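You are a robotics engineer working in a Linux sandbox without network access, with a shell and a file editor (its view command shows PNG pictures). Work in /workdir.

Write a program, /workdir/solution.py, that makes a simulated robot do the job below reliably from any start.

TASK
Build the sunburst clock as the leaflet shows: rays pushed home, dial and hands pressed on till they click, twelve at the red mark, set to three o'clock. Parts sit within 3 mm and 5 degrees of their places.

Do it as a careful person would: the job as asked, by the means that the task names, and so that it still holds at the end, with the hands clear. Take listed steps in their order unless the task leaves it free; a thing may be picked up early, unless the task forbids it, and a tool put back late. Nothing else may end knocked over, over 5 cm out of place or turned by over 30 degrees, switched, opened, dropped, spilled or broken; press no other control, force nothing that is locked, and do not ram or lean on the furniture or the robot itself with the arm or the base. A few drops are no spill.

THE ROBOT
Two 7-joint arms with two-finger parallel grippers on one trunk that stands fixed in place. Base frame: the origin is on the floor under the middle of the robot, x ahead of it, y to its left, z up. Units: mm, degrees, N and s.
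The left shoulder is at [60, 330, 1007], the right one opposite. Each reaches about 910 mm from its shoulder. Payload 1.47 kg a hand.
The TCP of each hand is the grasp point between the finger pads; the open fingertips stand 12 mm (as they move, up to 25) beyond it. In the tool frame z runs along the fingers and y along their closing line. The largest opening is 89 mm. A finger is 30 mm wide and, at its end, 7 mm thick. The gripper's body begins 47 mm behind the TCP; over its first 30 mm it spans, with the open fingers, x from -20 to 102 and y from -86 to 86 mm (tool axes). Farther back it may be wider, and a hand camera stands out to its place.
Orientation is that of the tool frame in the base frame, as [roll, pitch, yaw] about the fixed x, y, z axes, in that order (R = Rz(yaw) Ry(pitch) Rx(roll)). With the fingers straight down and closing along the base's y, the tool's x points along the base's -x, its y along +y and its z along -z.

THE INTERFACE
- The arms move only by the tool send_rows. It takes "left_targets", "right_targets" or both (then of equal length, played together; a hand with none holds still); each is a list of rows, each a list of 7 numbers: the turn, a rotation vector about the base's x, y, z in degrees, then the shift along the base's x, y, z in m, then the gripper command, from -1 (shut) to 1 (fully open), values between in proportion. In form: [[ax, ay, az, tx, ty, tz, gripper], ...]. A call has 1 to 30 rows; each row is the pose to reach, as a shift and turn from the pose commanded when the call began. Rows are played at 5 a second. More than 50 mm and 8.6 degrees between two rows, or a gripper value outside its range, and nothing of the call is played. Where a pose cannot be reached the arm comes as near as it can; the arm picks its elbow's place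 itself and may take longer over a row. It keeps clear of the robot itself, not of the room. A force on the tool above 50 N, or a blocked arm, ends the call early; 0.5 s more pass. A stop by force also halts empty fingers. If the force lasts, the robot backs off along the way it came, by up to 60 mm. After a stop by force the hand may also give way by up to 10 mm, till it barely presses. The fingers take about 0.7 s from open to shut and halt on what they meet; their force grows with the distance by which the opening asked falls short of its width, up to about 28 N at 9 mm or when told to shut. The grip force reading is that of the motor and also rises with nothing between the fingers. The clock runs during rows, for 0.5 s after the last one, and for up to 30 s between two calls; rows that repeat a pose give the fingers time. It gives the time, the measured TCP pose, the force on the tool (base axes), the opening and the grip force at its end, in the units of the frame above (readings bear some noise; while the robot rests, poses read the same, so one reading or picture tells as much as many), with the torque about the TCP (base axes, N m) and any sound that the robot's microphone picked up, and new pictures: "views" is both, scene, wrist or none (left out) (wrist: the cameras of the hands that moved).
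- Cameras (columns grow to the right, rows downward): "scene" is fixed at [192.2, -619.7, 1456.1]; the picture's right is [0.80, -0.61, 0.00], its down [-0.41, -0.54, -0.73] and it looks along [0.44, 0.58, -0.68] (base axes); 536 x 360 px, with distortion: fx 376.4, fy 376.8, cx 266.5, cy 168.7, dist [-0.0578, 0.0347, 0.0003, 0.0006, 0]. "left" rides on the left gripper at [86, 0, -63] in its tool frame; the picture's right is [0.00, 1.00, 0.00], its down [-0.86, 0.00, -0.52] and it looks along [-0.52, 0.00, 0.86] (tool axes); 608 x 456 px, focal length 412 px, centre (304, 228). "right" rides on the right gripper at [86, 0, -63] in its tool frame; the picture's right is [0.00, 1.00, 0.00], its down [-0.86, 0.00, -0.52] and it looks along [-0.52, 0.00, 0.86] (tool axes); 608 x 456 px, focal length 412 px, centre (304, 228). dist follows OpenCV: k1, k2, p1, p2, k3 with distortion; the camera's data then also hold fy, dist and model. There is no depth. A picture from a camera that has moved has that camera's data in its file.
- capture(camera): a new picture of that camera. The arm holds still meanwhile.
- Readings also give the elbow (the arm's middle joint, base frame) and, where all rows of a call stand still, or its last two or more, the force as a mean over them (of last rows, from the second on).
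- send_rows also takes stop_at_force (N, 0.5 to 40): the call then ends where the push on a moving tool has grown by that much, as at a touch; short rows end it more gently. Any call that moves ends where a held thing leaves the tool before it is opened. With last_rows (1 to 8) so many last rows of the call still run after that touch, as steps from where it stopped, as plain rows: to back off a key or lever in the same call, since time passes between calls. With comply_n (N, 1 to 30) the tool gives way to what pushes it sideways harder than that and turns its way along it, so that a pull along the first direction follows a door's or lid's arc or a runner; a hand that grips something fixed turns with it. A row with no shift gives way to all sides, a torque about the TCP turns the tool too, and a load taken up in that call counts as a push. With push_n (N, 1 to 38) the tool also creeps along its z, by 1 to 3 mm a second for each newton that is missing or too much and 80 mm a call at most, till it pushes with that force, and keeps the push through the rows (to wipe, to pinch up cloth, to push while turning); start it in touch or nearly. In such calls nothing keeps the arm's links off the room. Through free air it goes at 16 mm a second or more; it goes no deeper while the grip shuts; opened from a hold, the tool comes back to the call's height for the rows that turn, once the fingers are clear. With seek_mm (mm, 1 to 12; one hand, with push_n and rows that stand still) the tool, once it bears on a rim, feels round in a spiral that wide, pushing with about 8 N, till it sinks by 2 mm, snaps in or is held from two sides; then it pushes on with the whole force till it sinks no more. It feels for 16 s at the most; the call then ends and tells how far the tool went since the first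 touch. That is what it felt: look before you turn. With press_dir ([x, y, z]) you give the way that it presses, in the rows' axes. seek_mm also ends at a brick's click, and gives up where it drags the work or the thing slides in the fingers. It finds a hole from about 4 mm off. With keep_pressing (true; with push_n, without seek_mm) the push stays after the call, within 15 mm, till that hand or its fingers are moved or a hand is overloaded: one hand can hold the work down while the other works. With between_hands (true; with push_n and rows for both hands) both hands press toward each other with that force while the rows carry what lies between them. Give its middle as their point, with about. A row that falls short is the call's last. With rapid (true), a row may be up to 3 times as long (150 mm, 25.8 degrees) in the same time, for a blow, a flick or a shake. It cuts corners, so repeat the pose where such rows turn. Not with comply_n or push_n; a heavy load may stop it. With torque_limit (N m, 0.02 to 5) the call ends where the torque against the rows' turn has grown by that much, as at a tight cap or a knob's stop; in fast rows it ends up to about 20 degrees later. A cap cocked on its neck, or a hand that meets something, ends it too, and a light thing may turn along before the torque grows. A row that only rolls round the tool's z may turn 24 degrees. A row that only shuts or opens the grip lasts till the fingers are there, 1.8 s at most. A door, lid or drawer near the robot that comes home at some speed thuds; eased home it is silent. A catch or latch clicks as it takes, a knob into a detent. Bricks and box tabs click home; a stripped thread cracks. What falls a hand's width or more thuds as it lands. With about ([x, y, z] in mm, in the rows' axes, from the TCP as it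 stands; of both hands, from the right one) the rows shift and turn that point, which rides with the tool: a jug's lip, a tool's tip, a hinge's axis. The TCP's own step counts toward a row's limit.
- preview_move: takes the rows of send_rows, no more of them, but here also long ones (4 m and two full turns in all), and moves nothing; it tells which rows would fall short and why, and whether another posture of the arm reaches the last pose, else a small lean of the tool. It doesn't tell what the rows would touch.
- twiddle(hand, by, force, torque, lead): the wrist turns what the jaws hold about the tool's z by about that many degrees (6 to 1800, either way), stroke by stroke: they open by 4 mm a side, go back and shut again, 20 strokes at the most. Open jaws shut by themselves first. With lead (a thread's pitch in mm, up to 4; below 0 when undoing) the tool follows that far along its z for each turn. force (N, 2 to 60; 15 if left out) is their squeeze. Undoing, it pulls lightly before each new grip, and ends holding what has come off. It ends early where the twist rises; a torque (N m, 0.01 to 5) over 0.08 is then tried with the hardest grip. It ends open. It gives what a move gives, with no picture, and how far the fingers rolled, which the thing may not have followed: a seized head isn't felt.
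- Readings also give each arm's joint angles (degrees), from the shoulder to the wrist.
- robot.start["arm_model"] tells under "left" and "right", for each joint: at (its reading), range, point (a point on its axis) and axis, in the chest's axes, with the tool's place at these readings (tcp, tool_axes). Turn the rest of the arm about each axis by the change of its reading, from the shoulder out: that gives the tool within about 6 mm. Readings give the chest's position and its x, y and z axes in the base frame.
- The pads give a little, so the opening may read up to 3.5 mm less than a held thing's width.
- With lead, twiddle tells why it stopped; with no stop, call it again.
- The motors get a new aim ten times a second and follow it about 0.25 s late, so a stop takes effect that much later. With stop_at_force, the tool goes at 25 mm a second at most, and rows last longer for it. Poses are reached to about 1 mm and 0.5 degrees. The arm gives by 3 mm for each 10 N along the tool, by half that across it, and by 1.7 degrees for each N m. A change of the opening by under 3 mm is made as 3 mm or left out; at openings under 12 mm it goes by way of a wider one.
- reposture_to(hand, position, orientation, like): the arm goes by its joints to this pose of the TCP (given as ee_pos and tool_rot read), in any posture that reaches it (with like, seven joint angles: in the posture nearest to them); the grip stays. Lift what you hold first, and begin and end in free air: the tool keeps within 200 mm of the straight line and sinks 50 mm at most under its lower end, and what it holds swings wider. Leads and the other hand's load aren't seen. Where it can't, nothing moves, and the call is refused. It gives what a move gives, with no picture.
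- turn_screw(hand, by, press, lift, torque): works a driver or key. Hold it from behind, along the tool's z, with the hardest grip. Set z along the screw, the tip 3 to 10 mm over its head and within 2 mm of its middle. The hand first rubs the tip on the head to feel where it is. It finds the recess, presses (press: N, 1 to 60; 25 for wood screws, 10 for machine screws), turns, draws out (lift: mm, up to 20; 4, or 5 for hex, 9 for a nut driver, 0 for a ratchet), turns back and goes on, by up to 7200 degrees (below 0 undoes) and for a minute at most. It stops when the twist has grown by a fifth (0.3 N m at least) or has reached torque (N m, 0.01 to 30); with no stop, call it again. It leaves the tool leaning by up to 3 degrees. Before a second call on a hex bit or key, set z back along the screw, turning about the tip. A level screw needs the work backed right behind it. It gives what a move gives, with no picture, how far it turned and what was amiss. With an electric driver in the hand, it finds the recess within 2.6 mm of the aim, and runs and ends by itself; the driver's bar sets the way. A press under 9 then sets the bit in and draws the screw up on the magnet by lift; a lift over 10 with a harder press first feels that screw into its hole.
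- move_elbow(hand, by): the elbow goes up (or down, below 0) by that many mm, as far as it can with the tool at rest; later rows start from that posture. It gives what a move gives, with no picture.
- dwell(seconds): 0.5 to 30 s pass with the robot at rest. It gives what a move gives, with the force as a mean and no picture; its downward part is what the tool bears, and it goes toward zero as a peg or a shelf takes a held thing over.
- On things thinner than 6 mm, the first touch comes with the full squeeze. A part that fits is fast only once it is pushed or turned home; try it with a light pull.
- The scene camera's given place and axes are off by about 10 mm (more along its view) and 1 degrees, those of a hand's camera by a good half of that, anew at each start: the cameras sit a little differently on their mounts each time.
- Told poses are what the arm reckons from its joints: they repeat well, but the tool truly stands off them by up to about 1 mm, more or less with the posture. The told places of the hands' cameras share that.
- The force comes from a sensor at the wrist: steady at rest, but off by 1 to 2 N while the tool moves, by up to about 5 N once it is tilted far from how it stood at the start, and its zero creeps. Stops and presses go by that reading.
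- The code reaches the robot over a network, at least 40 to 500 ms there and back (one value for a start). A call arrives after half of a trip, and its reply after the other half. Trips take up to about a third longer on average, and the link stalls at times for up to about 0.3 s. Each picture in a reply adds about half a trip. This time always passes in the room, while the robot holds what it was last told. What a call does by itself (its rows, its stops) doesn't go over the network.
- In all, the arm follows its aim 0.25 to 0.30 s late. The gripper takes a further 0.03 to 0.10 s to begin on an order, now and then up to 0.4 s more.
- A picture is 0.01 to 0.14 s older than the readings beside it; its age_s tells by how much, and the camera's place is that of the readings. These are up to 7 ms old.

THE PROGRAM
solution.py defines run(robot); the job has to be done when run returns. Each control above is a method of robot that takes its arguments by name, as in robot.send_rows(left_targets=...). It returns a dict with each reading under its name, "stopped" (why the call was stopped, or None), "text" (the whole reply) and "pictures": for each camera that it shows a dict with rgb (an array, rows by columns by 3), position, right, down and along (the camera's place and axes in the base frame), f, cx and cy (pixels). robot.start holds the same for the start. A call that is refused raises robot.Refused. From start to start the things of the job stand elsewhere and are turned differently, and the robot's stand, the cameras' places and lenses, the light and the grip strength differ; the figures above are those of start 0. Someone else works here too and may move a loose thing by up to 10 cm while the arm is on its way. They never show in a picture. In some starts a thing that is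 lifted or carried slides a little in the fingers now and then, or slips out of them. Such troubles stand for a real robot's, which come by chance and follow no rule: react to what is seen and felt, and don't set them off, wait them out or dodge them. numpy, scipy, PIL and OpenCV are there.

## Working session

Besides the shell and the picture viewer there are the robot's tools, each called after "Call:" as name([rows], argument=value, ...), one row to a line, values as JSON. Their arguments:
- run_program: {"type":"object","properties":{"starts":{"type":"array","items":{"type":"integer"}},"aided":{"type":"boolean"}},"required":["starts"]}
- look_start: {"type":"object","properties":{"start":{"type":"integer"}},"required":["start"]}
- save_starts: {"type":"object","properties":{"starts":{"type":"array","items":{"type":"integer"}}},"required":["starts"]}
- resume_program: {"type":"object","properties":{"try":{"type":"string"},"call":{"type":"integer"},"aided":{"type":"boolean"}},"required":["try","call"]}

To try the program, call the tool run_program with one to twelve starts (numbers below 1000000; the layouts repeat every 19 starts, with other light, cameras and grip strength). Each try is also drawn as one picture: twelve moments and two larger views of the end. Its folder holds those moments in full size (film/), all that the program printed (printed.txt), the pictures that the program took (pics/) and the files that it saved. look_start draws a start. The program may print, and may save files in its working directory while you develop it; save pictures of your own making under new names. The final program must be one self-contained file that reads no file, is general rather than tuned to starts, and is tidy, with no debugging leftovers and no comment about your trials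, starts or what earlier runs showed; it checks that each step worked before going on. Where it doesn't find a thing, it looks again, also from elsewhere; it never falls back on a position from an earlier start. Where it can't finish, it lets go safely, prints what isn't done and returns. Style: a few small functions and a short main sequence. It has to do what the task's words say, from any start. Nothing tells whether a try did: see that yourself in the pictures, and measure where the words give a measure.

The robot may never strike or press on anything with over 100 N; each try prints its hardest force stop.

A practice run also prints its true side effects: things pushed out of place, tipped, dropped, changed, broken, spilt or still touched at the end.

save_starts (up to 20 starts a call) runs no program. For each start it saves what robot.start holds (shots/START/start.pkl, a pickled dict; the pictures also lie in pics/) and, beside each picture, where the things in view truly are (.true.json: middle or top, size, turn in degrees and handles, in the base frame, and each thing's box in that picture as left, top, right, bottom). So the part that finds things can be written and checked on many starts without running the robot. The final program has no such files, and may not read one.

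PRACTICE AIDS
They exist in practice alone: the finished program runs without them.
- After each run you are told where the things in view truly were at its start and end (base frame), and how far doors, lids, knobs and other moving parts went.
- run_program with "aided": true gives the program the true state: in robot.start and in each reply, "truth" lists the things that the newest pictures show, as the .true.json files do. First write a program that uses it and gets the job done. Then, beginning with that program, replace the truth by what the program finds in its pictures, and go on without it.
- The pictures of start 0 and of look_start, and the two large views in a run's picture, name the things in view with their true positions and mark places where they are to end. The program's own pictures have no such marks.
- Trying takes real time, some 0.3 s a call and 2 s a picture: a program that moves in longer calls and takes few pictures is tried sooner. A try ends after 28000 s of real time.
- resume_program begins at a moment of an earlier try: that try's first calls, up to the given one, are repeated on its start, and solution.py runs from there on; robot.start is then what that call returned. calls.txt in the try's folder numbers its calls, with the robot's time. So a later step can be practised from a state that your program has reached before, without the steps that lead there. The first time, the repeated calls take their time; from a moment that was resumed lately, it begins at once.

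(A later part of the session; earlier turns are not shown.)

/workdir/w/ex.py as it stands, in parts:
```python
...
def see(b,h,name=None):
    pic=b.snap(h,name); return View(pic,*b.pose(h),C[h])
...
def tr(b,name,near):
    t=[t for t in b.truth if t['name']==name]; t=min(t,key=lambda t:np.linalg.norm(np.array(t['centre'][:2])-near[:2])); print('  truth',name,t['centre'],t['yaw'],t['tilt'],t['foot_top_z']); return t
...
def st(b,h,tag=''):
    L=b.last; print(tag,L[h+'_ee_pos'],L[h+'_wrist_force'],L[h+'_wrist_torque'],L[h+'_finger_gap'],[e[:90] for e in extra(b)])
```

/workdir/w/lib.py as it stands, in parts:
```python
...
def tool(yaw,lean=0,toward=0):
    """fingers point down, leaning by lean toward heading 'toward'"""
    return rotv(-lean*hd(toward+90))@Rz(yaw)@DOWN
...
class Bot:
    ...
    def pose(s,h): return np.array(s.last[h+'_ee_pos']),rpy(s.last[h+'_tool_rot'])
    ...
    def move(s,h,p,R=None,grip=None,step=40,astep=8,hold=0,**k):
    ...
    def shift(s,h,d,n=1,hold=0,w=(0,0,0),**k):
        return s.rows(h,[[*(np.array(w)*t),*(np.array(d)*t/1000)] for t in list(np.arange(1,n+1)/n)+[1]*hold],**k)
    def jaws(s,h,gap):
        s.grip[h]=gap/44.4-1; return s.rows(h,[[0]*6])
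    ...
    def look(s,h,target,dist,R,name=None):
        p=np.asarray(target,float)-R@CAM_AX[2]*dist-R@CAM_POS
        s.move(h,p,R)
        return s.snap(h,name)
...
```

```bash
cd /workdir; cat w/cal1.py; cat w/meas.py; cat w/parts.py; cat w/ex.py; cat solution.py; cat w/sheet.py
```

```text
from vis import *
np.set_printoptions(precision=2,suppress=True,linewidth=150)
def marks(g=(28,34,59,11)): # frame: x toward the mark
    a,r0,r1,w=g
    return join(poly([(a,a),(-a,a),(-a,-a),(a,-a)],0,12),poly([(r1,0),(r0,w),(r0,-w)],0,8))
def place(m,x):
    R=rotv([x[4],x[5],0])@Rz(x[3]); return m[0]@R.T+x[:3],m[1]@R.T
M=marks()
if __name__=='__main__':
 for h,c0 in (('right',[-5,-1,12,.5,0,0]),('left',[-4,-3,3,0,-.8,-.6])):
  for told in (0,1):
    V=[loadv(f'../runs/005_start0/cal_{h}{i}.pkl',h,np.array(c0),told=told) for i in range(8)]
    obs=[]
    for v in V:
        x,r,E=fit([v],lambda x,v:place(M,x),[633,-76,754,198,0,0],(8,4,3,2))
        obs.append(E[0])
    for mode in ('base','f','fc'):
      def res(y):
        out=[]
        for v,(e,n,ok) in zip(V,obs):
            v.mount(y[:6]); v.f=411.5+y[10]*(mode!='base'); v.c=np.array([303.5,227.5])+y[11:13]*(mode=='fc')
            out.append(((v.project(place(M,np.r_[y[6:10],0,0])[0])-e)*n).sum(1)[ok])
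        return np.concatenate(out)
      o=least_squares(res,np.r_[np.zeros(6),633,-76,754,198,0,0,0],loss='soft_l1')
      print(told,h,mode,o.x,round(o.fun.std(),2))
      if mode=='base':
        res(o.x)
        for v in V: print('    ',fit([v],lambda x,v:place(M,x),[633,-76,754,198,0,0],(8,4,3,2))[0],v.p)
from cal1 import *
C={'right':np.array([-6.0,-0.94,13.4,.54,.07,.3]),'left':np.array([-3.65,-3.48,1.7,.13,-.89,-.2])}
def lv(name,h,run='004_start0'):
    pic=load(f'../runs/{run}/{name}.pkl'); _,p,r,t=pickle.load(open(f'../runs/{run}/{name}.pkl','rb'))
    return View(pic,p,rpy(r),C[h])
def grid(im,res,step=5):
    im=im[:,:,::-1].clip(0,255); im=((im/255)**.75*255).astype(np.uint8).copy(); H,W=im.shape[:2]
    for k in range(-200,200,step):
        x=int(round(W/2+k/res)); y=int(round(H/2+k/res)); L=12 if k%10==0 else 6
        cv2.line(im,(x,0),(x,L),(255,255,0)); cv2.line(im,(0,y),(L,y),(255,255,0))
        if k%10==0: cv2.putText(im,str(k),(x-8,24),0,.4,(255,255,0)); cv2.putText(im,str(k),(14,y+4),0,.4,(255,255,0))
        for j in range(-200,200,step): cv2.circle(im,(x,int(round(H/2+j/res))),0,(255,255,0))
    return im
if __name__=='__main__':
    a=grid(lv('rod1','right').plane([540,-324,750],hd(-90),hd(180),1500,280,.1),.1)
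    b=grid(lv('ray1','left').plane([556,291,756.5],hd(-100),hd(170),1500,340,.1),.1)
    c=grid(lv('hand1','left').plane([633,383,746],hd(-10),hd(-100),750,300,.1),.1)
    d=grid(lv('hand2','left').plane([750,363,742],hd(-10),hd(-100),750,300,.1),.1)
    v=lv('drum2','right'); x,r,E=fit([v],lambda x,v:place(M,x),[633,-76,754,198,0,0],(8,4,3,2)); print(x)
    e=grid(v.plane(x[:3]+[0,0,15],hd(-90),-Z,400,400,.1),.1)
    i,j=np.meshgrid((np.arange(1100)-550)*.1,(np.arange(400)-200)*.1)
    A=np.radians(x[3])+i/62; P=x[:3]+np.stack([62*np.cos(A),62*np.sin(A),-j-10],-1)
    f=grid(v.sample(v.project(P)),.1)
    cv2.imwrite('a.png',np.vstack([a,b,np.hstack([c,d]),np.hstack([e,f])]))
from meas import *
def turned(profile,axis,n=40):
    a=np.arange(n)*2*np.pi/n
    P=np.vstack([np.c_[np.full(n,s),r*np.cos(a),r*np.sin(a)] for s,r in profile])
    return P if axis=='x' else P[:,[1,2,0]]
def slab(sections,bevel=0):
    return np.array([(s,a*(w-i),b*(t-j)) for s,w,t in sections for a in (1,-1) for b in (1,-1) for i,j in ((0,bevel),(bevel,0))],float)
def ball(c,r): return [(c-r*np.cos(a),r*np.sin(a)) for a in np.linspace(0,np.pi,21)]
WALNUT=[slab([(0,6.5,4.5),(36,12,4.5),(112,2,4.5)],.7),slab([(-24,3.8,1.8),(-22,5,3),(0,5,3)],.4)]
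ROD=[turned(p,'x') for p in ([(-24,1.5),(-22,3),(0,3)],[(0,5),(4.5,5),(7.5,2.5)],[(7.5,2.5),(73,2.5)],[(27.5,2.5),(31,6.2),(49,6.2),(52.5,2.5)],ball(81,9))]
def depth_in(hull,uv):
    e=np.roll(hull,-1,0)-hull; n=np.c_[-e[:,1],e[:,0]]/np.maximum(np.linalg.norm(e,axis=1),1e-9)[:,None]
    return ((uv[:,None]-hull)*n).sum(2).min(1)
def fingers(v,gap):
    tip=np.interp(gap,[0,24,50,70,89],[24.6,25.5,23,19,12.6]); out=[]
    for s in (1,-1):
        P=np.array([(a*w,s*(gap/2+y),tip-d) for d,w,t in ((0,9,7),(22,15,7),(22,15,14),(75,18,22)) for a in (1,-1) for y in (0,t)])
        uv=v.project(v.p+P@v.R.T).astype(np.float32); out.append(cv2.convexHull(uv)[:,0])
    return out
def outline(v,pieces,p,R,step=4,hide=()):
    """points (part frame) and tangents of the silhouette"""
    H=[];
    for Q in pieces:
        uv=v.project(p+Q@R.T).astype(np.float32); i=cv2.convexHull(uv,returnPoints=False)[:,0]; H.append((Q[i],uv[i]))
    P=[];T=[]
    for k,(Q,uv) in enumerate(H):
        Q2=np.roll(Q,-1,0); L=np.linalg.norm(np.roll(uv,-1,0)-uv,axis=1); c=np.r_[0,np.cumsum(L)]
        s=np.arange(step/2,c[-1],step); i=np.searchsorted(c,s)-1; t=((s-c[i])/L[i])[:,None]
        q=Q[i]+(Q2[i]-Q[i])*t; d=Q2[i]-Q[i]; w=v.project(p+q@R.T); ok=np.ones(len(q),bool)
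        for j,(_,o) in enumerate(H):
            if j!=k: ok&=depth_in(o,w)<-1.5
        for o in hide: ok&=depth_in(o,w)<-3
        P.append(q[ok]);T.append((d/np.linalg.norm(d,axis=1)[:,None])[ok])
    return np.vstack(P),np.vstack(T)
def fit_part(v,pieces,p,R,sig,reaches=(12,8,4,2,2),hide=()):
    """sig: prior sigmas for shift (3) and turn (3), part axes"""
    x=np.zeros(6); pose=lambda x:(p+R@x[:3],R@rotv(x[3:]))
    for reach in reaches:
        q,Q=pose(x); P,T=outline(v,pieces,q,Q,hide=hide)
        e,n,ok=edges(v,q+P@Q.T,T@Q.T,reach); sc=max(.5,reach/4)
        def res(x):
            q,Q=pose(x); return ((v.project(q+P@Q.T)-e)*n).sum(1)[ok]
        for it in range(4):
            r=res(x); J=np.array([(res(x+d*.01)-r)/.01 for d in np.eye(6)]).T; w=1/(1+(r/sc)**2)/(sc*3)**2
            A=J.T@(J*w[:,None])+np.diag(1/np.array(sig)**2.); x=x-np.linalg.solve(A,J.T@(w*r)+x/np.array(sig)**2.)
    r=res(x); q,Q=pose(x)
    return q,Q,(abs(r)<1).sum()/len(P),q+P@Q.T,np.linalg.inv(A)
if __name__=='__main__':
    ims=[]
    for run,n in (('006',0),('006',1),('006',2),('006',3),('006',4),('006',5),('007',3),('007',5)):
        v=loadv(f'../runs/{run}_start0/held{n}.pkl','left',C['left'])
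        R0=v.R@np.diag([1,-1,-1.]); p0=v.p+v.R@[-36,0,19.5]
        p,R,q,P,cov=fit_part(v,WALNUT,p0,R0,[5,3,3,1,5,5],hide=fingers(v,24))
        t=min([t for t in v.truth if t['name']=='walnut ray'],key=lambda t:np.linalg.norm(t['centre']-p))
        print(run,n,'grip',v.R.T@(p+R[:,0]*36-v.p),rvec(R0.T@R),round(q,2),np.sqrt(np.diag(cov)),'c',p+R[:,0]*44,round(ang(R[:,0]),1),t['centre'],t['yaw'],t['foot_top_z'])
        ims.append(draw(v,P,None,2,False)[:,380:860])
    cv2.imwrite('a.png',np.hstack([ims[i] for i in (1,4,6)]))
def fit_multi(views,pieces,p,R,sig,reaches=(12,8,4,2,2),x0=None):
    x=np.zeros(6) if x0 is None else np.array(x0,float); pose=lambda x:(p+R@x[:3],R@rotv(x[3:])); sig=np.array(sig,float)
    for reach in reaches:
        q,Q=pose(x); obs=[]; N=0
        for v in views:
            P,T=outline(v,pieces,q,Q,hide=getattr(v,'hide',()))
            e,n,ok=edges(v,q+P@Q.T,T@Q.T,reach); obs.append((v,P[ok],e[ok],n[ok])); N+=len(P)
        sc=max(.5,reach/4)
        def res(x):
            q,Q=pose(x); return np.concatenate([((v.project(q+P@Q.T)-e)*n).sum(1) for v,P,e,n in obs])
        for it in range(4):
            r=res(x); J=np.array([(res(x+d*.01)-r)/.01 for d in np.eye(6)]).T; w=1/(1+(r/sc)**2)/(sc*3)**2
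            A=J.T@(J*w[:,None])+np.diag(1/sig**2); x=x-np.linalg.solve(A,J.T@(w*r)+x/sig**2)
    r=res(x); q,Q=pose(x)
    return q,Q,(abs(r)<1).sum()/N,[q+o[1]@Q.T for o in obs],np.linalg.inv(A)
def shifted(pieces,s): return [P-[s,0,0] for P in pieces]
WAL=shifted(WALNUT,36); RD=shifted(ROD,40)
def in_hand(v,pieces,gap,z=19.5):
    v.hide=fingers(v,gap); R0=v.R@np.diag([1,-1,-1.]); p0=v.p+v.R@[0,0,z]
    return max((fit_multi([v],pieces,p0,R0,[5,3,3,1,5,5],x0=[0,0,0,0,0,y]) for y in (-6,-3,0,3,6)),key=lambda o:o[2])
from meas import *
def see(b,h,name=None):
    pic=b.snap(h,name); return View(pic,*b.pose(h),C[h])
def drum(b,h,x0):
    v=see(b,h); x,r,E=fit([v],lambda x,v:place(M,np.r_[x,0,0]),x0,(10,5,3,2)); print('drum',h,x,r.std()); return x
def tr(b,name,near):
    t=[t for t in b.truth if t['name']==name]; t=min(t,key=lambda t:np.linalg.norm(np.array(t['centre'][:2])-near[:2])); print('  truth',name,t['centre'],t['yaw'],t['tilt'],t['foot_top_z']); return t
def extra(b): return b.last['text'].split('chest axes')[1].split('\n')[1:]
def st(b,h,tag=''):
    L=b.last; print(tag,L[h+'_ee_pos'],L[h+'_wrist_force'],L[h+'_wrist_torque'],L[h+'_finger_gap'],[e[:90] for e in extra(b)])
import sys,os
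sys.path.insert(0,'/workdir/w')
from ex import *
from parts import *
def run(robot):
    b=Bot(robot); h='right'
    b.move('left',[450,400,1000])
    F=np.array([830,-399.3,745.5]); Rd=rotv([9.5,1.8,0])   # face centre
    lean=40; R=Rd@tool(175,lean,-5)
    corner=np.array([-15,0,25.4]); 
    tcp=F+Rd[:,2]*1.5+Rd@hd(-5)*-1.5-R@corner
    b.move(h,[650,-400,900],tool(175),grip=40/44.4-1)
    b.move(h,tcp+[-30,0,90],R); see(b,h,'d_pre')
    b.move(h,tcp+Rd[:,2]*15,R); b.move(h,tcp-Rd[:,2]*3,R,step=3,stop_at_force=2); st(b,h,'down'); print(tcp)
    b.shift(h,Rd[:,2]*1); b.jaws(h,0); st(b,h,'grip'); see(b,h,'d_held0'); tr(b,'clock dial',F)
    b.shift(h,[-20,0,60],4); st(b,h,'lift'); see(b,h,'d_held1'); tr(b,'clock dial',F)
    R=tool(205,lean,25); D=np.array([633,-76,754.])
    tcp=D+[0,0,4+1.5]-hd(25)*1.5-R@corner
    b.move(h,tcp+[0,0,45],R); st(b,h,'over'); see(b,h,'d_held2'); t=tr(b,'clock dial',F)
    d=np.r_[D[:2]-t['centre'][:2],0]; b.shift(h,d)
    b.shift(h,[0,0,-16],4,stop_at_force=3); st(b,h,'tip')
    for i in range(22):
        b.shift(h,[0,0,-2],1,hold=2); st(b,h,i)
        if b.last[h+'_wrist_force'][2]>25: break
    see(b,h,'d_held3'); tr(b,'clock dial',F);tr(b,'clock drum',F)
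import sys,cv2,numpy as np
# usage: sheet.py out cols scale rot180 files...
out,cols,sc,rot=sys.argv[1],int(sys.argv[2]),float(sys.argv[3]),int(sys.argv[4])
ims=[]
for f in sys.argv[5:]:
    im=cv2.imread(f)
    if rot: im=im[::-1,::-1].copy()
    im=cv2.resize(im,None,fx=sc,fy=sc,interpolation=cv2.INTER_CUBIC if sc>1 else cv2.INTER_AREA)
    if ims: im=cv2.resize(im,ims[0].shape[1::-1])
    cv2.putText(im,f.split('/')[-1][:-4],(5,18),0,.6,(0,255,255),2); ims.append(im)
while len(ims)%cols: ims.append(np.zeros_like(ims[0]))
cv2.imwrite(out,np.vstack([np.hstack(ims[i:i+cols]) for i in range(0,len(ims),cols)]))
```

View /workdir/start0/pics/000_scene.png

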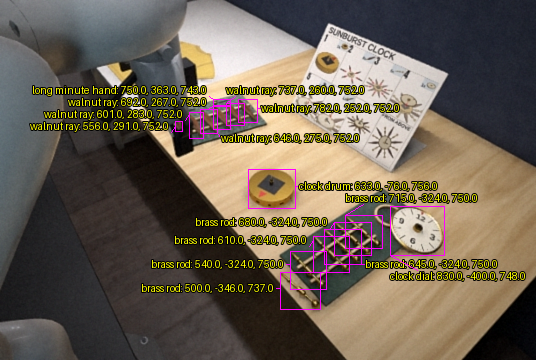

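```bash
cd /workdir; ls runs runs/004_start0 runs/011_start0; cat runs/011_start0/printed.txt | cut -c1-220; cat runs/011_start0/calls.txt | cut -c1-150 | head -60; cat shots/0/pics/*scene*.true.json | head -c 3000
```

```text
runs:
002_start1
003_start0
004_start0
005_start0
006_start0
007_start0
008_start0
009_start0
010_start0
011_start0

runs/004_start0:
calls.txt
dial0.pkl
dial0.png
dial1.pkl
dial1.png
dial2.pkl
dial2.png
drum0.pkl
drum0.png
drum1.pkl
drum1.png
drum2.pkl
drum2.png
drum3.pkl
drum3.png
film
film.png
hand0.pkl
hand0.png
hand1.pkl
hand1.png
hand2.pkl
hand2.png
leaf0.pkl
leaf0.png
leaf1.pkl
leaf1.png
leaf2.pkl
leaf2.png
leaf3.pkl
leaf3.png
leaf4.pkl
leaf4.png
leaf5.pkl
leaf5.png
leaf6.pkl
leaf6.png
leaf7.pkl
leaf7.png
pics
printed.txt
ray0.pkl
ray0.png
ray1.pkl
ray1.png
ray2.pkl
ray2.png
rod0.pkl
rod0.png
rod1.pkl
rod1.png
rod2.pkl
rod2.png
solution.py

runs/011_start0:
calls.txt
d_held0.pkl
d_held0.png
d_held1.pkl
d_held1.png
d_held2.pkl
d_held2.png
d_held3.pkl
d_held3.png
d_pre.pkl
d_pre.png
film
film.png
pics
printed.txt
solution.py
move right [ 824.6 -403.3  773. ] err [ 0.3 -0.1  1.1] 0.3 stopped in row 6 (right hand): the force on the tool changed by as much as was asked; the commanded pose now lies on the row's line, as far along as the tool got
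down [824.9, -403.4, 774.1] [0.2, -0.3, 0.5] [0.05, -0.05, 0.01] 39.6 ['stopped in row 6 (right hand): the force on the tool changed by as much as was asked; the ']
[ 824.65 -403.82  775.95]
grip [825.0, -403.7, 774.8] [0.1, -0.6, 0.3] [0.07, -0.07, 0.01] 20.5 []
  truth clock dial [830.0, -400.0, 748.0] -72.0 10 [728.0, 768.0]
lift [804.8, -403.7, 834.6] [0.0, -0.4, -0.5] [0.06, -0.07, 0.02] 20.5 []
  truth clock dial [810.0, -400.0, 808.0] -72.0 10 [788.0, 828.0]
over [627.1, -78.2, 834.5] [-0.1, -0.4, -0.1] [0.04, -0.04, 0.02] 20.5 []
  truth clock dial [633.0, -75.0, 808.0] -42.0 0 [801.0, 815.0]
tip [626.8, -79.9, 818.7] [-0.3, -0.6, 0.0] [0.06, -0.05, 0.03] 20.5 []
0 [626.9, -79.7, 815.9] [-0.2, -0.5, -0.3] [0.06, -0.07, 0.02] 20.5 []
1 [627.0, -79.8, 813.8] [-0.2, -0.7, -0.1] [0.07, -0.05, 0.04] 20.5 []
2 [627.1, -79.8, 811.6] [-0.1, -0.4, -0.3] [0.05, -0.05, 0.03] 20.5 []
3 [627.1, -79.7, 810.3] [0.0, -0.4, -0.2] [0.04, -0.03, 0.03] 20.5 []
4 [627.2, -80.0, 808.0] [-0.1, -0.3, -0.3] [0.04, -0.05, 0.02] 20.5 []
5 [627.1, -79.9, 806.0] [-0.1, -0.4, -0.5] [0.06, -0.07, 0.02] 20.5 []
6 [627.1, -79.9, 803.8] [-0.3, -0.3, -0.3] [0.04, -0.07, 0.01] 20.5 []
7 [627.4, -79.8, 801.8] [0.0, -0.4, -0.2] [0.04, -0.03, 0.03] 20.5 []
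8 [627.2, -79.2, 799.9] [-0.6, 0.9, 0.6] [0.09, -0.07, 0.03] 20.5 []
9 [627.4, -79.9, 797.9] [-0.1, -0.3, 0.0] [0.02, -0.03, 0.01] 20.5 []
10 [627.3, -79.6, 796.0] [-0.1, -0.3, -0.3] [0.03, -0.05, 0.01] 20.5 []
11 [627.5, -79.6, 793.8] [0.0, -0.4, -0.1] [0.04, -0.02, 0.03] 20.5 []
12 [627.6, -79.5, 791.4] [-0.2, -0.3, -0.2] [0.03, -0.05, 0.01] 20.5 []
13 [627.5, -79.2, 790.1] [-0.2, -0.4, -0.2] [0.04, -0.05, 0.02] 20.5 []
14 [627.7, -79.5, 789.0] [-0.1, -0.3, 2.6] [-0.06, -0.12, 0.02] 20.5 []
15 [627.6, -79.6, 788.9] [-0.2, 0.1, 5.4] [-0.06, -0.09, 0.02] 20.5 []
16 [627.8, -79.5, 788.9] [-2.3, -1.1, 9.1] [-0.03, -0.05, 0.03] 20.5 []
17 [627.8, -79.5, 788.8] [-2.8, -0.8, 11.6] [-0.02, -0.04, 0.02] 20.5 []
18 [627.8, -79.5, 788.7] [-4.3, -1.4, 14.6] [0.01, -0.04, 0.02] 20.5 []
19 [627.8, -79.5, 788.6] [-5.7, -2.2, 17.8] [0.03, -0.02, 0.02] 20.5 []
20 [627.8, -79.5, 788.6] [-7.2, -3.1, 21.0] [0.07, -0.01, 0.03] 20.5 []
21 [627.7, -79.2, 788.2] [-8.6, -3.5, 24.2] [0.1, 0.02, 0.03] 20.5 []
  truth clock dial [634.0, -77.0, 762.0] -42.0 0 [755.0, 769.0]
  truth clock drum [633.0, -77.0, 756.0] 108.0 0 [730.0, 783.0]
1 1.9 s send_rows
2 6.2 s send_rows
3 8.1 s send_rows
4 9.9 s send_rows
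5 10.1 s capture
6 11.7 s send_rows
7 14.0 s send_rows
8 15.0 s send_rows
9 16.1 s send_rows
10 16.3 s capture
11 18.1 s send_rows
12 18.3 s capture
13 21.3 s send_rows
14 21.5 s capture
15 22.5 s send_rows
16 24.1 s send_rows
17 25.4 s send_rows
18 26.8 s send_rows
19 28.1 s send_rows
20 29.5 s send_rows
21 30.8 s send_rows
22 32.2 s send_rows
23 33.6 s send_rows
24 34.9 s send_rows
25 36.2 s send_rows
26 37.5 s send_rows
27 38.9 s send_rows
28 40.2 s send_rows
29 41.5 s send_rows
30 42.8 s send_rows
31 44.2 s send_rows
32 45.5 s send_rows
33 46.9 s send_rows
34 48.3 s send_rows
35 49.6 s send_rows
36 51.0 s send_rows
37 52.3 s send_rows
38 53.6 s send_rows
39 53.8 s capture
{"time_s": 0.0, "things": [{"name": "clock drum", "centre": [633.0, -76.0, 756.0], "size": [124.0, 124.0, 52.0], "yaw": 108.0, "tilt": 0, "foot_top_z": [730.0, 783.0], "box": [248, 169, 295, 208]}, {"name": "walnut ray", "centre": [556.0, 291.0, 752.0], "size": [136.0, 24.0, 9.0], "yaw": -100.0, "tilt": 0, "foot_top_z": [748.0, 757.0], "box": [175, 121, 182, 131]}, {"name": "brass rod", "centre": [540.0, -324.0, 750.0], "size": [112.0, 18.0, 18.0], "yaw": -90.0, "tilt": 0, "foot_top_z": [741.0, 759.0], "box": [290, 251, 326, 289]}, {"name": "walnut ray", "centre": [601.0, 283.0, 752.0], "size": [136.0, 24.0, 9.0], "yaw": -100.0, "tilt": 0, "foot_top_z": [748.0, 757.0], "box": [189, 112, 203, 138]}, {"name": "brass rod", "centre": [500.0, -346.0, 737.0], "size": [112.0, 18.0, 18.0], "yaw": -85.0, "tilt": 3, "foot_top_z": [725.0, 748.0], "box": [280, 272, 320, 309]}, {"name": "walnut ray", "centre": [646.0, 275.0, 752.0], "size": [136.0, 24.0, 9.0], "yaw": -100.0, "tilt": 0, "foot_top_z": [748.0, 757.0], "box": [200, 109, 217, 133]}, {"name": "brass rod", "centre": [610.0, -324.0, 750.0], "size": [112.0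, 18.0, 18.0], "yaw": -90.0, "tilt": 0, "foot_top_z": [741.0, 759.0], "box": [313, 236, 349, 272]}, {"name": "walnut ray", "centre": [692.0, 267.0, 752.0], "size": [136.0, 24.0, 9.0], "yaw": -100.0, "tilt": 0, "foot_top_z": [748.0, 757.0], "box": [213, 106, 230, 129]}, {"name": "brass rod", "centre": [645.0, -324.0, 750.0], "size": [112.0, 18.0, 18.0], "yaw": -90.0, "tilt": 0, "foot_top_z": [741.0, 759.0], "box": [324, 229, 361, 264]}, {"name": "walnut ray", "centre": [737.0, 260.0, 752.0], "size": [136.0, 24.0, 9.0], "yaw": -100.0, "tilt": 0, "foot_top_z": [748.0, 757.0], "box": [226, 103, 244, 125]}, {"name": "brass rod", "centre": [680.0, -324.0, 750.0], "size": [112.0, 18.0, 18.0], "yaw": -90.0, "tilt": 0, "foot_top_z": [741.0, 759.0], "box": [334, 222, 371, 255]}, {"name": "walnut ray", "centre": [782.0, 252.0, 752.0], "size": [136.0, 24.0, 9.0], "yaw": -100.0, "tilt": 0, "foot_top_z": [748.0, 757.0], "box": [238, 99, 257, 122]}, {"name": "brass rod", "centre": [715.0, -324.0, 750.0], "size": [112.0, 18.0, 18.0], "yaw": -90.0, "tilt": 0, "foot_top_z": [741.0, 759.0], "box": [345, 215, 382, 248]}, {"name": "clock dial", "centre": [830.0, -400.0, 748.0], "size": [132.0, 132.0, 14.0], "yaw": -66.0, "tilt": 10, "foot_top_z": [727.0, 769.0], "box": [390, 206, 444, 255]}, {"name": "short hour hand", "centre": [633.0, 383.0, 742.0], "size": [47.0, 16.0, 8.0], "yaw": -10.0, "tilt": 0, "foot_top_z": [738.0, 746.0]}, {"name": "long minute hand", "centre": [750.0, 363.0, 743.0], "size": [14.0, 63.0, 10.0], "yaw": -100.0, "tilt": 0, "foot_top_z": [738.0, 748.0], "box": [213, 99, 230, 105]}]}
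```

```bash
cd /workdir; python3 w/sheet.py w/a.png 3 0.9 0 runs/004_start0/leaf{0,1,2,3,4,5}.png; python3 w/sheet.py w/b.png 3 0.9 0 runs/011_start0/d_{pre,held0,held2,held3}.png runs/004_start0/{drum2,hand1}.png
```

```text
(no output)
```

View /workdir/w/a.png

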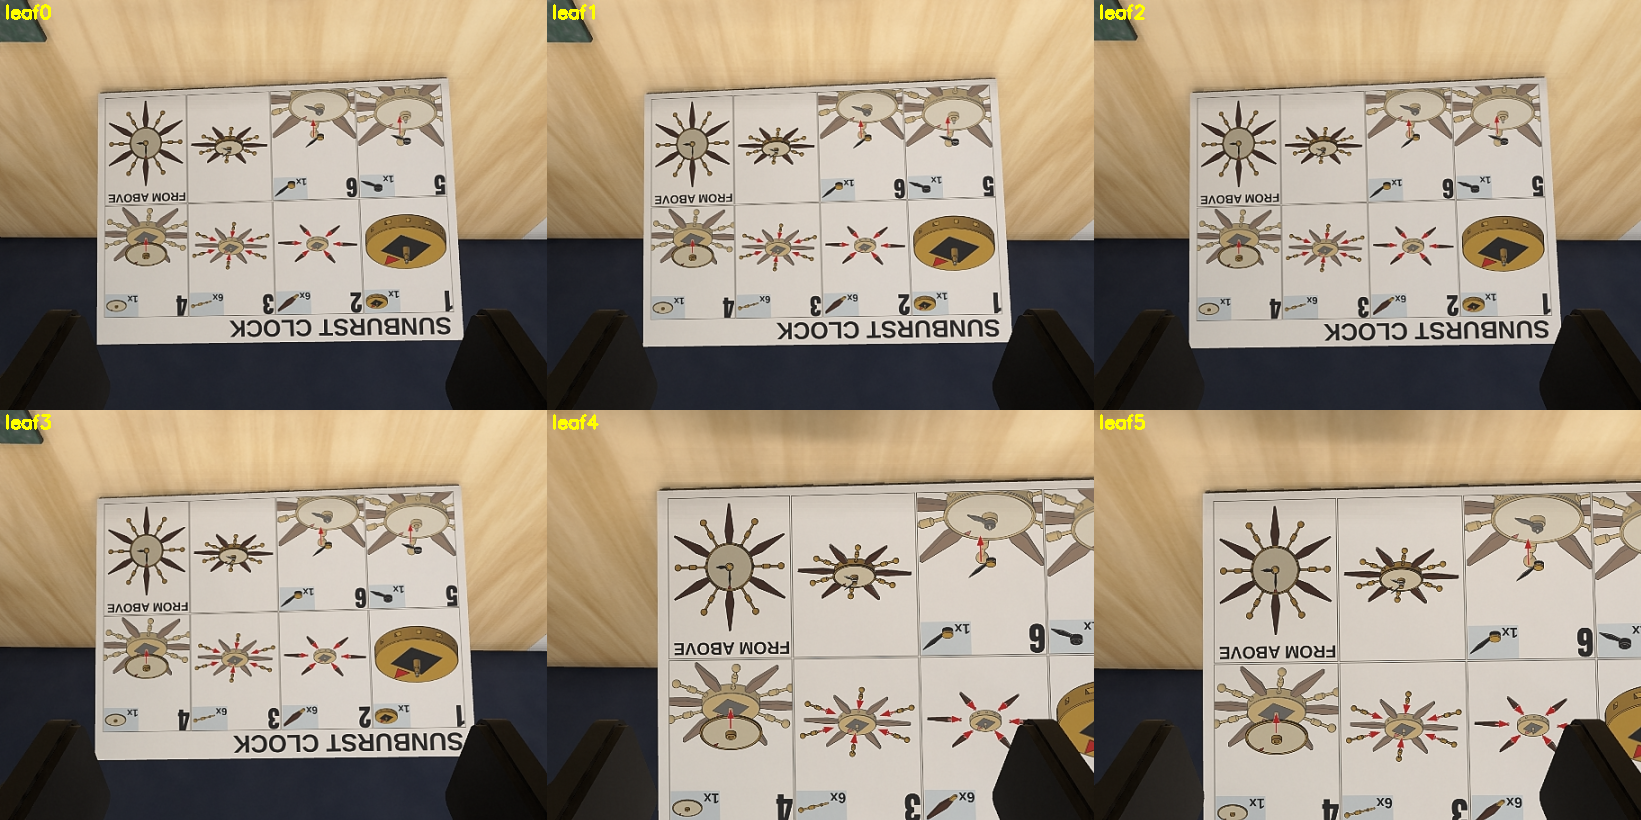

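View /workdir/w/b.png

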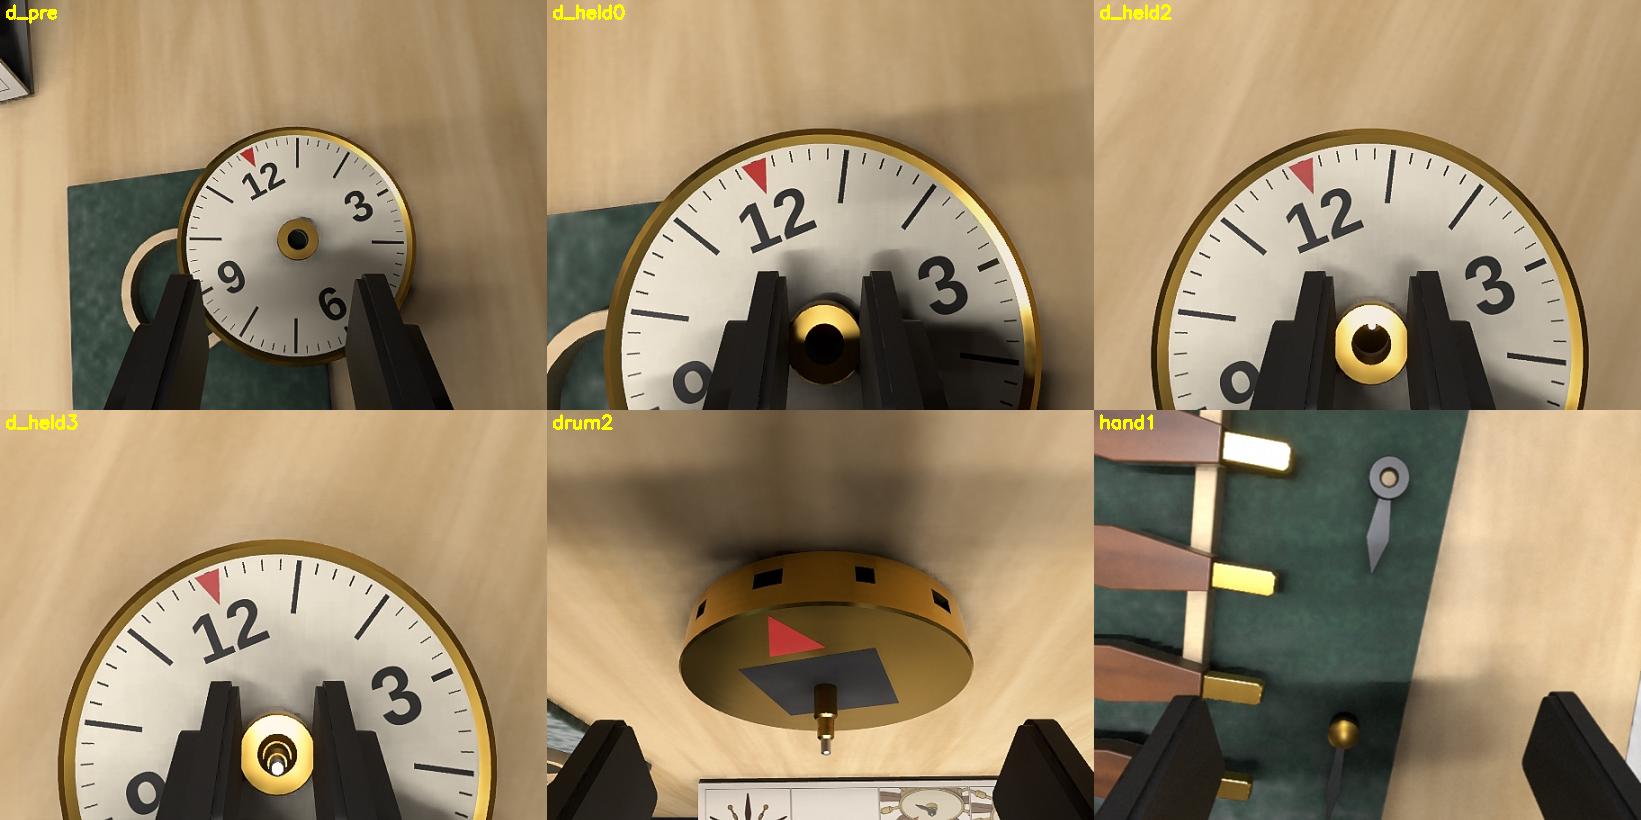

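```bash
cd /workdir; cat > solution.py <<'E'
import sys,os
sys.path.insert(0,'/workdir/w')
from ex import *
from parts import *
def run(robot):
    b=Bot(robot); h='right'; F=np.array([633,-76,754.])
    for i in range(8):
        b.shift(h,[1,.4,-2],1,hold=2); st(b,h,i)
        if b.last[h+'_wrist_force'][2]>38: break
    print(b.last['text'])
    print([k for k in b.last])
    see(b,h,'d_held3'); tr(b,'clock dial',F);tr(b,'clock drum',F)
    b.shift(h,[0,0,20],4,hold=2); st(b,h,'up')
    b.shift(h,[0,0,20],4,hold=2); st(b,h,'up')
    see(b,h,'d_held4'); tr(b,'clock dial',F);tr(b,'clock drum',F)
E
```

```text
(no output)
```

Call:
resume_program(try="011_start0", call=38, aided=true)

```text
start 0: the program ran to its end; ended at 66 s after 10 calls; force stops 0; side effects: sun dial is still touched; picture: runs/012_start0/film.png
truly, at the start (base frame, mm): clock drum middle [633.0, -76.0, 756.0], turned 108.0 degrees; walnut ray middle [556.0, 291.0, 752.0], turned -100.0 degrees; brass rod middle [540.0, -324.0, 750.0], turned -90.0 degrees; walnut ray middle [601.0, 283.0, 752.0], turned -100.0 degrees; brass rod middle [500.0, -346.0, 737.0], turned -85.0 degrees; walnut ray middle [646.0, 275.0, 752.0], turned -100.0 degrees; brass rod middle [610.0, -324.0, 750.0], turned -90.0 degrees; walnut ray middle [692.0, 267.0, 752.0], turned -100.0 degrees; brass rod middle [645.0, -324.0, 750.0], turned -90.0 degrees; walnut ray middle [737.0, 260.0, 752.0], turned -100.0 degrees; brass rod middle [680.0, -324.0, 750.0], turned -90.0 degrees; walnut ray middle [782.0, 252.0, 752.0], turned -100.0 degrees; brass rod middle [715.0, -324.0, 750.0], turned -90.0 degrees; clock dial middle [830.0, -400.0, 748.0], turned -66.0 degrees; short hour hand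 middle [633.0, 383.0, 742.0], turned -10.0 degrees; long minute hand middle [750.0, 363.0, 743.0], turned -100.0 degrees
truly, at the end (base frame, mm): clock drum middle [639.0, -75.0, 771.0], turned 108.0 degrees; walnut ray middle [556.0, 291.0, 752.0], turned -100.0 degrees; brass rod middle [540.0, -324.0, 750.0], turned -90.0 degrees; walnut ray middle [601.0, 283.0, 752.0], turned -100.0 degrees; brass rod middle [500.0, -346.0, 737.0], turned -85.0 degrees; walnut ray middle [646.0, 275.0, 752.0], turned -100.0 degrees; brass rod middle [610.0, -324.0, 750.0], turned -90.0 degrees; walnut ray middle [692.0, 267.0, 752.0], turned -100.0 degrees; brass rod middle [645.0, -324.0, 750.0], turned -90.0 degrees; walnut ray middle [737.0, 260.0, 752.0], turned -100.0 degrees; brass rod middle [680.0, -324.0, 750.0], turned -90.0 degrees; walnut ray middle [782.0, 252.0, 752.0], turned -100.0 degrees; brass rod middle [715.0, -324.0, 750.0], turned -90.0 degrees; clock dial middle [639.0, -75.0, 776.0], turned -42.0 degrees; short hour hand middle [633.0, 383.0, 742.0], turned -10.0 degrees; long minute hand middle [750.0, 363.0, 743.0], turned -100.0 degrees
0 [628.8, -79.0, 788.3] [-8.4, -4.0, 25.3] [0.09, 0.04, 0.03] 20.5 []
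1 [629.6, -78.5, 787.5] [-10.8, -4.2, 28.0] [0.06, 0.08, 0.03] 20.5 ['heard: snap']
2 [630.3, -78.1, 787.4] [-10.9, -5.0, 30.3] [0.06, 0.14, 0.06] 20.5 []
3 [631.2, -77.7, 787.3] [-12.4, -5.3, 33.4] [0.01, 0.17, 0.04] 20.5 []
4 [634.4, -76.6, 787.2] [-10.1, -3.8, 35.1] [0.03, 0.15, 0.03] 20.5 []
5 [634.4, -76.6, 787.2] [-12.6, -5.4, 38.6] [0.05, 0.17, 0.06] 20.5 []
clock: 61.7
left_ee_pos: [448.9, 399.9, 1000.7]
left_tool_rot: [180.0, 0.0, 180.0]
left_wrist_force: [0.1, -0.1, 0.0]
left_mean force: [0.03, -0.09, -0.04]
left_wrist_torque: [0.03, 0.02, 0.0]
left_finger_gap: 88.8
left_finger_force: 0.3
left_joint angles: [42.3, -22.9, -45.9, 126.7, -17.3, 70.5, -175.3]
left_elbow: [26.1, 411.9, 1291.0]
right_ee_pos: [634.4, -76.6, 787.2]
right_tool_rot: [180.0, -41.2, 25.2]
right_wrist_force: [-12.6, -5.4, 38.6]
right_mean force: [-12.56, -5.41, 38.62]
right_wrist_torque: [0.05, 0.17, 0.06]
right_finger_gap: 20.5
right_finger_force: 28.4
right_joint angles: [43.6, 37.6, -14.9, 104.3, 125.6, 3.1, -114.8]
right_elbow: [228.0, -189.1, 1208.1]
right joints allow a turn about the tool's z of: [350.0, -130.0]
chest position: [-1.0, -0.0, 1006.9]
chest axes: [[1.0, 0.0, 0.0011], [0.0, 1.0, 0.0], [-0.0011, 0.0, 1.0]]
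['stopped', 'text', 'clock', 'left_ee_pos', 'left_tool_rot', 'left_wrist_force', 'left_mean force', 'left_wrist_torque', 'left_finger_gap', 'left_finger_force', 'left_joint angles', 'left_elbow', 'right_ee_pos', 'right_tool_rot', 'right_wrist_force', 'right_mean force', 'right_wrist_torque', 'right_finger_gap', 'right_finger_force', 'right_joint angles', 'right_elbow', "right joints allow a turn about the tool's z of", 'chest position', 'chest axes', 'truth', 'pictures']
  truth clock dial [640.0, -74.0, 761.0] -42.0 0 [754.0, 768.0]
  truth clock drum [640.0, -74.0, 756.0] 108.0 0 [730.0, 783.0]
up [634.7, -76.4, 787.3] [0.1, 0.1, 8.2] [0.18, -0.19, 0.0] 20.5 []
up [633.1, -77.2, 802.2] [0.1, -0.3, -3.8] [0.03, -0.02, 0.02] 20.5 []
  truth clock dial [639.0, -75.0, 776.0] -42.0 0 [769.0, 783.0]
  truth clock drum [639.0, -75.0, 771.0] 108.0 0 [745.0, 797.0]
```

```bash
cd /workdir; cat > solution.py <<'E'
import sys,os
sys.path.insert(0,'/workdir/w')
from ex import *
from parts import *
def run(robot):
    b=Bot(robot); h='right'; F=np.array([633,-76,754.])
    b.shift(h,[0,0,15],3,hold=2); st(b,h,'relax')
    b.jaws(h,40); b.shift(h,[-20,0,50],3)
    b.move(h,[633,-76,850],tool(180)); see(b,h,'dial_loose'); t=tr(b,'clock dial',F);tr(b,'clock drum',F)
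    c=np.array(t['centre']); 
    b.move(h,[*c[:2],790],tool(180)); b.move(h,[*c[:2],780],step=3,stop_at_force=2); st(b,h,'touch')
    b.shift(h,[0,0,1.5]); b.jaws(h,0); st(b,h,'grip');see(b,h,'dial_g0'); t=tr(b,'clock dial',F)
    b.shift(h,[0,0,0],19,w=[0,0,150]); st(b,h,'turn');see(b,h,'dial_g1'); t=tr(b,'clock dial',F);tr(b,'clock drum',F)
    b.shift(h,[0,0,0],25,push_n=34); st(b,h,'push'); print(b.last['text'][-400:]); print([k for k in b.last if not k.startswith(('left','right'))])
    see(b,h,'dial_g2'); t=tr(b,'clock dial',F);tr(b,'clock drum',F)
    st(b,h,'after'); b.shift(h,[0,0,0],2); st(b,h,'after')
    b.shift(h,[0,0,0],5,w=[0,0,-10]); st(b,h,'turn');see(b,h); t=tr(b,'clock dial',F);tr(b,'clock drum',F)
    b.shift(h,[0,0,0],5,w=[0,0,10]); st(b,h,'turn');see(b,h); t=tr(b,'clock dial',F);tr(b,'clock drum',F)
    b.jaws(h,40); b.shift(h,[0,0,60],3); b.move(h,[500,-350,950],tool(180))
    h='left'
    for name,hub,off,lev,tgt in (('short hour hand',[617.5,385.7],0,14.5,108),('long minute hand',[725.9,367.3],0,22.5,198)):
        b.move(h,[*hub,860],tool(170),grip=30/44.4-1); see(b,h,name[:4]+'_pre')
        b.move(h,[*hub,775]); b.move(h,[*hub,760],step=3,stop_at_force=2); st(b,h,'touch')
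        b.shift(h,[0,0,1.5]); b.jaws(h,0); st(b,h,'grip'); see(b,h,name[:4]+'_g0'); tr(b,name,F); z0=b.pose(h)[0][2]
        b.shift(h,[0,0,20],5); st(b,h,'lift'); b.shift(h,[0,0,60],3); see(b,h,name[:4]+'_g1'); tr(b,name,F)
        D=np.array([*c[:2],754])
        b.move(h,D+[0,0,70],tool(tgt+180)); see(b,h,name[:4]+'_g2'); t=tr(b,name,F); d=tr(b,'clock drum',F)
        hubnow=np.array(t['centre'])-hd(tgt)*(15.7 if lev<20 else 24.5); dd=np.r_[(np.array(d['centre'])-hubnow)[:2],0]; print(dd)
        b.move(h,b.pose(h)[0]*[1,1,0]+dd+[0,0,z0-738+754+31]); st(b,h,'over')
        b.shift(h,[0,0,-20],10,stop_at_force=2); st(b,h,'down'); print('exp',z0-738+754+lev); see(b,h,name[:4]+'_g3'); t=tr(b,name,F)
        for i in range(14):
            b.shift(h,[0,0,-1.5],1,hold=1); st(b,h,i)
            if b.last[h+'_wrist_force'][2]>35 or 'heard' in b.last['text']: break
        see(b,h,name[:4]+'_g4'); t=tr(b,name,F)
        b.shift(h,[0,0,1.5*i],3); st(b,h,'relax')
        b.shift(h,[0,0,0],5,w=[0,0,-10]); st(b,h,'turn');see(b,h); t=tr(b,name,F);tr(b,'clock drum',F)
        b.shift(h,[0,0,0],5,w=[0,0,10]); st(b,h,'turn');see(b,h); t=tr(b,name,F);tr(b,'clock drum',F)
        b.jaws(h,30); b.shift(h,[0,0,60],3); see(b,h,name[:4]+'_g5'); t=tr(b,name,F)
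    b.look(h,D,130,tool(180,30,0),'side0')
    b.look(h,D,130,tool(0,30,0),'side1')
E
```

```text
(no output)
```

Call:
resume_program(try="011_start0", call=38, aided=true)

```text
start 0: the program ran to its end; ended at 190 s after 99 calls; force stops 0; side effects: none; picture: runs/013_start0/film.png
truly, at the start (base frame, mm): clock drum middle [633.0, -76.0, 756.0], turned 108.0 degrees; walnut ray middle [556.0, 291.0, 752.0], turned -100.0 degrees; brass rod middle [540.0, -324.0, 750.0], turned -90.0 degrees; walnut ray middle [601.0, 283.0, 752.0], turned -100.0 degrees; brass rod middle [500.0, -346.0, 737.0], turned -85.0 degrees; walnut ray middle [646.0, 275.0, 752.0], turned -100.0 degrees; brass rod middle [610.0, -324.0, 750.0], turned -90.0 degrees; walnut ray middle [692.0, 267.0, 752.0], turned -100.0 degrees; brass rod middle [645.0, -324.0, 750.0], turned -90.0 degrees; walnut ray middle [737.0, 260.0, 752.0], turned -100.0 degrees; brass rod middle [680.0, -324.0, 750.0], turned -90.0 degrees; walnut ray middle [782.0, 252.0, 752.0], turned -100.0 degrees; brass rod middle [715.0, -324.0, 750.0], turned -90.0 degrees; clock dial middle [830.0, -400.0, 748.0], turned -66.0 degrees; short hour hand middle [633.0, 383.0, 742.0], turned -10.0 degrees; long minute hand middle [750.0, 363.0, 743.0], turned -100.0 degrees
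truly, at the end (base frame, mm): clock drum middle [648.0, -76.0, 756.0], turned 99.0 degrees; brass rod middle [540.0, -324.0, 750.0], turned -90.0 degrees; brass rod middle [500.0, -346.0, 737.0], turned -85.0 degrees; brass rod middle [610.0, -324.0, 750.0], turned -90.0 degrees; brass rod middle [645.0, -324.0, 750.0], turned -90.0 degrees; brass rod middle [680.0, -324.0, 750.0], turned -90.0 degrees; brass rod middle [715.0, -324.0, 750.0], turned -90.0 degrees; clock dial middle [648.0, -76.0, 761.0], turned 101.0 degrees; short hour hand middle [646.0, -60.0, 773.0], turned 100.0 degrees; long minute hand middle [632.0, -85.0, 763.0], turned -88.0 degrees; rod rest middle [700.0, -330.0, 741.0], turned -90.0 degrees; clock leaflet middle [1032.0, -9.0, 863.0], turned -87.0 degrees
ouch [725.9, 368.2, 762.8] [-0.3, -0.1, 0.6] [0.01, -0.02, 0.0] 30.0 ['stopped in row 6 (left hand): the force on the tool changed by as much as was asked; the c']
grip [726.0, 368.0, 763.8] [-0.2, -0.1, 0.1] [0.02, -0.03, 0.01] 13.9 []
  truth long minute hand [751.0, 364.0, 743.0] -99.0 0 [738.0, 748.0]
lift [725.5, 367.7, 784.4] [-0.2, 0.1, 0.0] [-0.01, -0.03, 0.0] 13.9 []
  truth long minute hand [750.0, 364.0, 824.0] -99.0 0 [819.0, 829.0]
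  truth long minute hand [610.0, -89.0, 803.0] 116.0 0 [798.0, 808.0]
  truth clock drum [638.0, -75.0, 756.0] 108.0 0 [730.0, 783.0]
[4.7  6.43 0.  ]
over [637.5, -70.6, 809.6] [0.0, 0.1, -0.1] [0.0, 0.0, 0.0] 13.9 []
down [637.9, -70.6, 808.1] [-0.2, 0.0, 0.5] [0.01, -0.03, 0.0] 13.9 ['stopped in row 4 (left hand): the force on the tool changed by as much as was asked; the c']
exp 802.3
  truth long minute hand [616.0, -82.0, 788.0] 117.0 0 [782.0, 793.0]
0 [638.0, -70.7, 808.1] [-0.2, 0.0, 2.2] [0.0, -0.01, 0.01] 13.9 []
1 [637.9, -70.6, 808.0] [0.5, -0.5, 4.8] [0.0, -0.02, 0.01] 13.9 []
2 [637.9, -70.6, 808.0] [-0.2, 0.0, 6.2] [-0.01, -0.01, 0.01] 13.9 []
3 [637.9, -70.6, 808.0] [-1.6, 1.0, 8.8] [0.01, 0.03, 0.0] 13.9 []
4 [638.0, -70.6, 808.0] [-2.2, 1.4, 10.0] [0.03, 0.06, 0.0] 13.9 []
5 [638.0, -70.6, 808.0] [-3.6, 2.6, 12.7] [0.03, 0.09, -0.01] 13.9 []
6 [638.0, -70.6, 808.0] [-4.6, 3.2, 14.1] [0.05, 0.1, -0.01] 13.9 []
7 [638.2, -70.7, 807.8] [-5.6, 4.0, 16.3] [0.06, 0.11, -0.01] 13.5 []
8 [638.9, -70.8, 806.2] [-3.7, 3.3, 14.9] [0.04, 0.09, -0.01] 13.5 []
9 [639.4, -71.2, 806.0] [-4.7, 4.3, 17.0] [0.07, 0.09, -0.01] 13.2 []
10 [639.4, -71.2, 806.0] [-4.5, 4.5, 18.2] [0.05, 0.1, -0.01] 13.2 []
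11 [639.4, -71.2, 806.0] [-6.0, 5.4, 20.8] [0.08, 0.14, -0.01] 13.2 []
12 [639.6, -71.2, 805.7] [-6.8, 6.0, 22.0] [0.07, 0.15, -0.02] 13.2 []
13 [640.1, -71.5, 804.6] [-5.1, 5.0, 21.8] [0.06, 0.13, -0.01] 13.2 []
  truth long minute hand [619.0, -87.0, 790.0] 126.0 6 [782.0, 798.0]
relax [637.1, -71.2, 806.3] [-0.1, 0.0, 0.1] [0.0, -0.01, 0.0] 13.2 []
turn [637.6, -70.7, 806.5] [0.0, 0.2, 0.0] [-0.02, 0.0, 0.0] 13.2 []
  truth long minute hand [614.0, -82.0, 792.0] 116.0 7 [783.0, 801.0]
  truth clock drum [638.0, -75.0, 756.0] 109.0 0 [730.0, 783.0]
turn [637.2, -71.6, 806.6] [0.0, 0.0, 0.0] [0.01, 0.0, 0.0] 13.2 []
  truth long minute hand [616.0, -86.0, 792.0] 126.0 7 [783.0, 801.0]
  truth clock drum [638.0, -75.0, 756.0] 109.0 0 [730.0, 783.0]
  truth long minute hand [610.0, -77.0, 769.0] 33.0 90 [752.0, 786.0]
```

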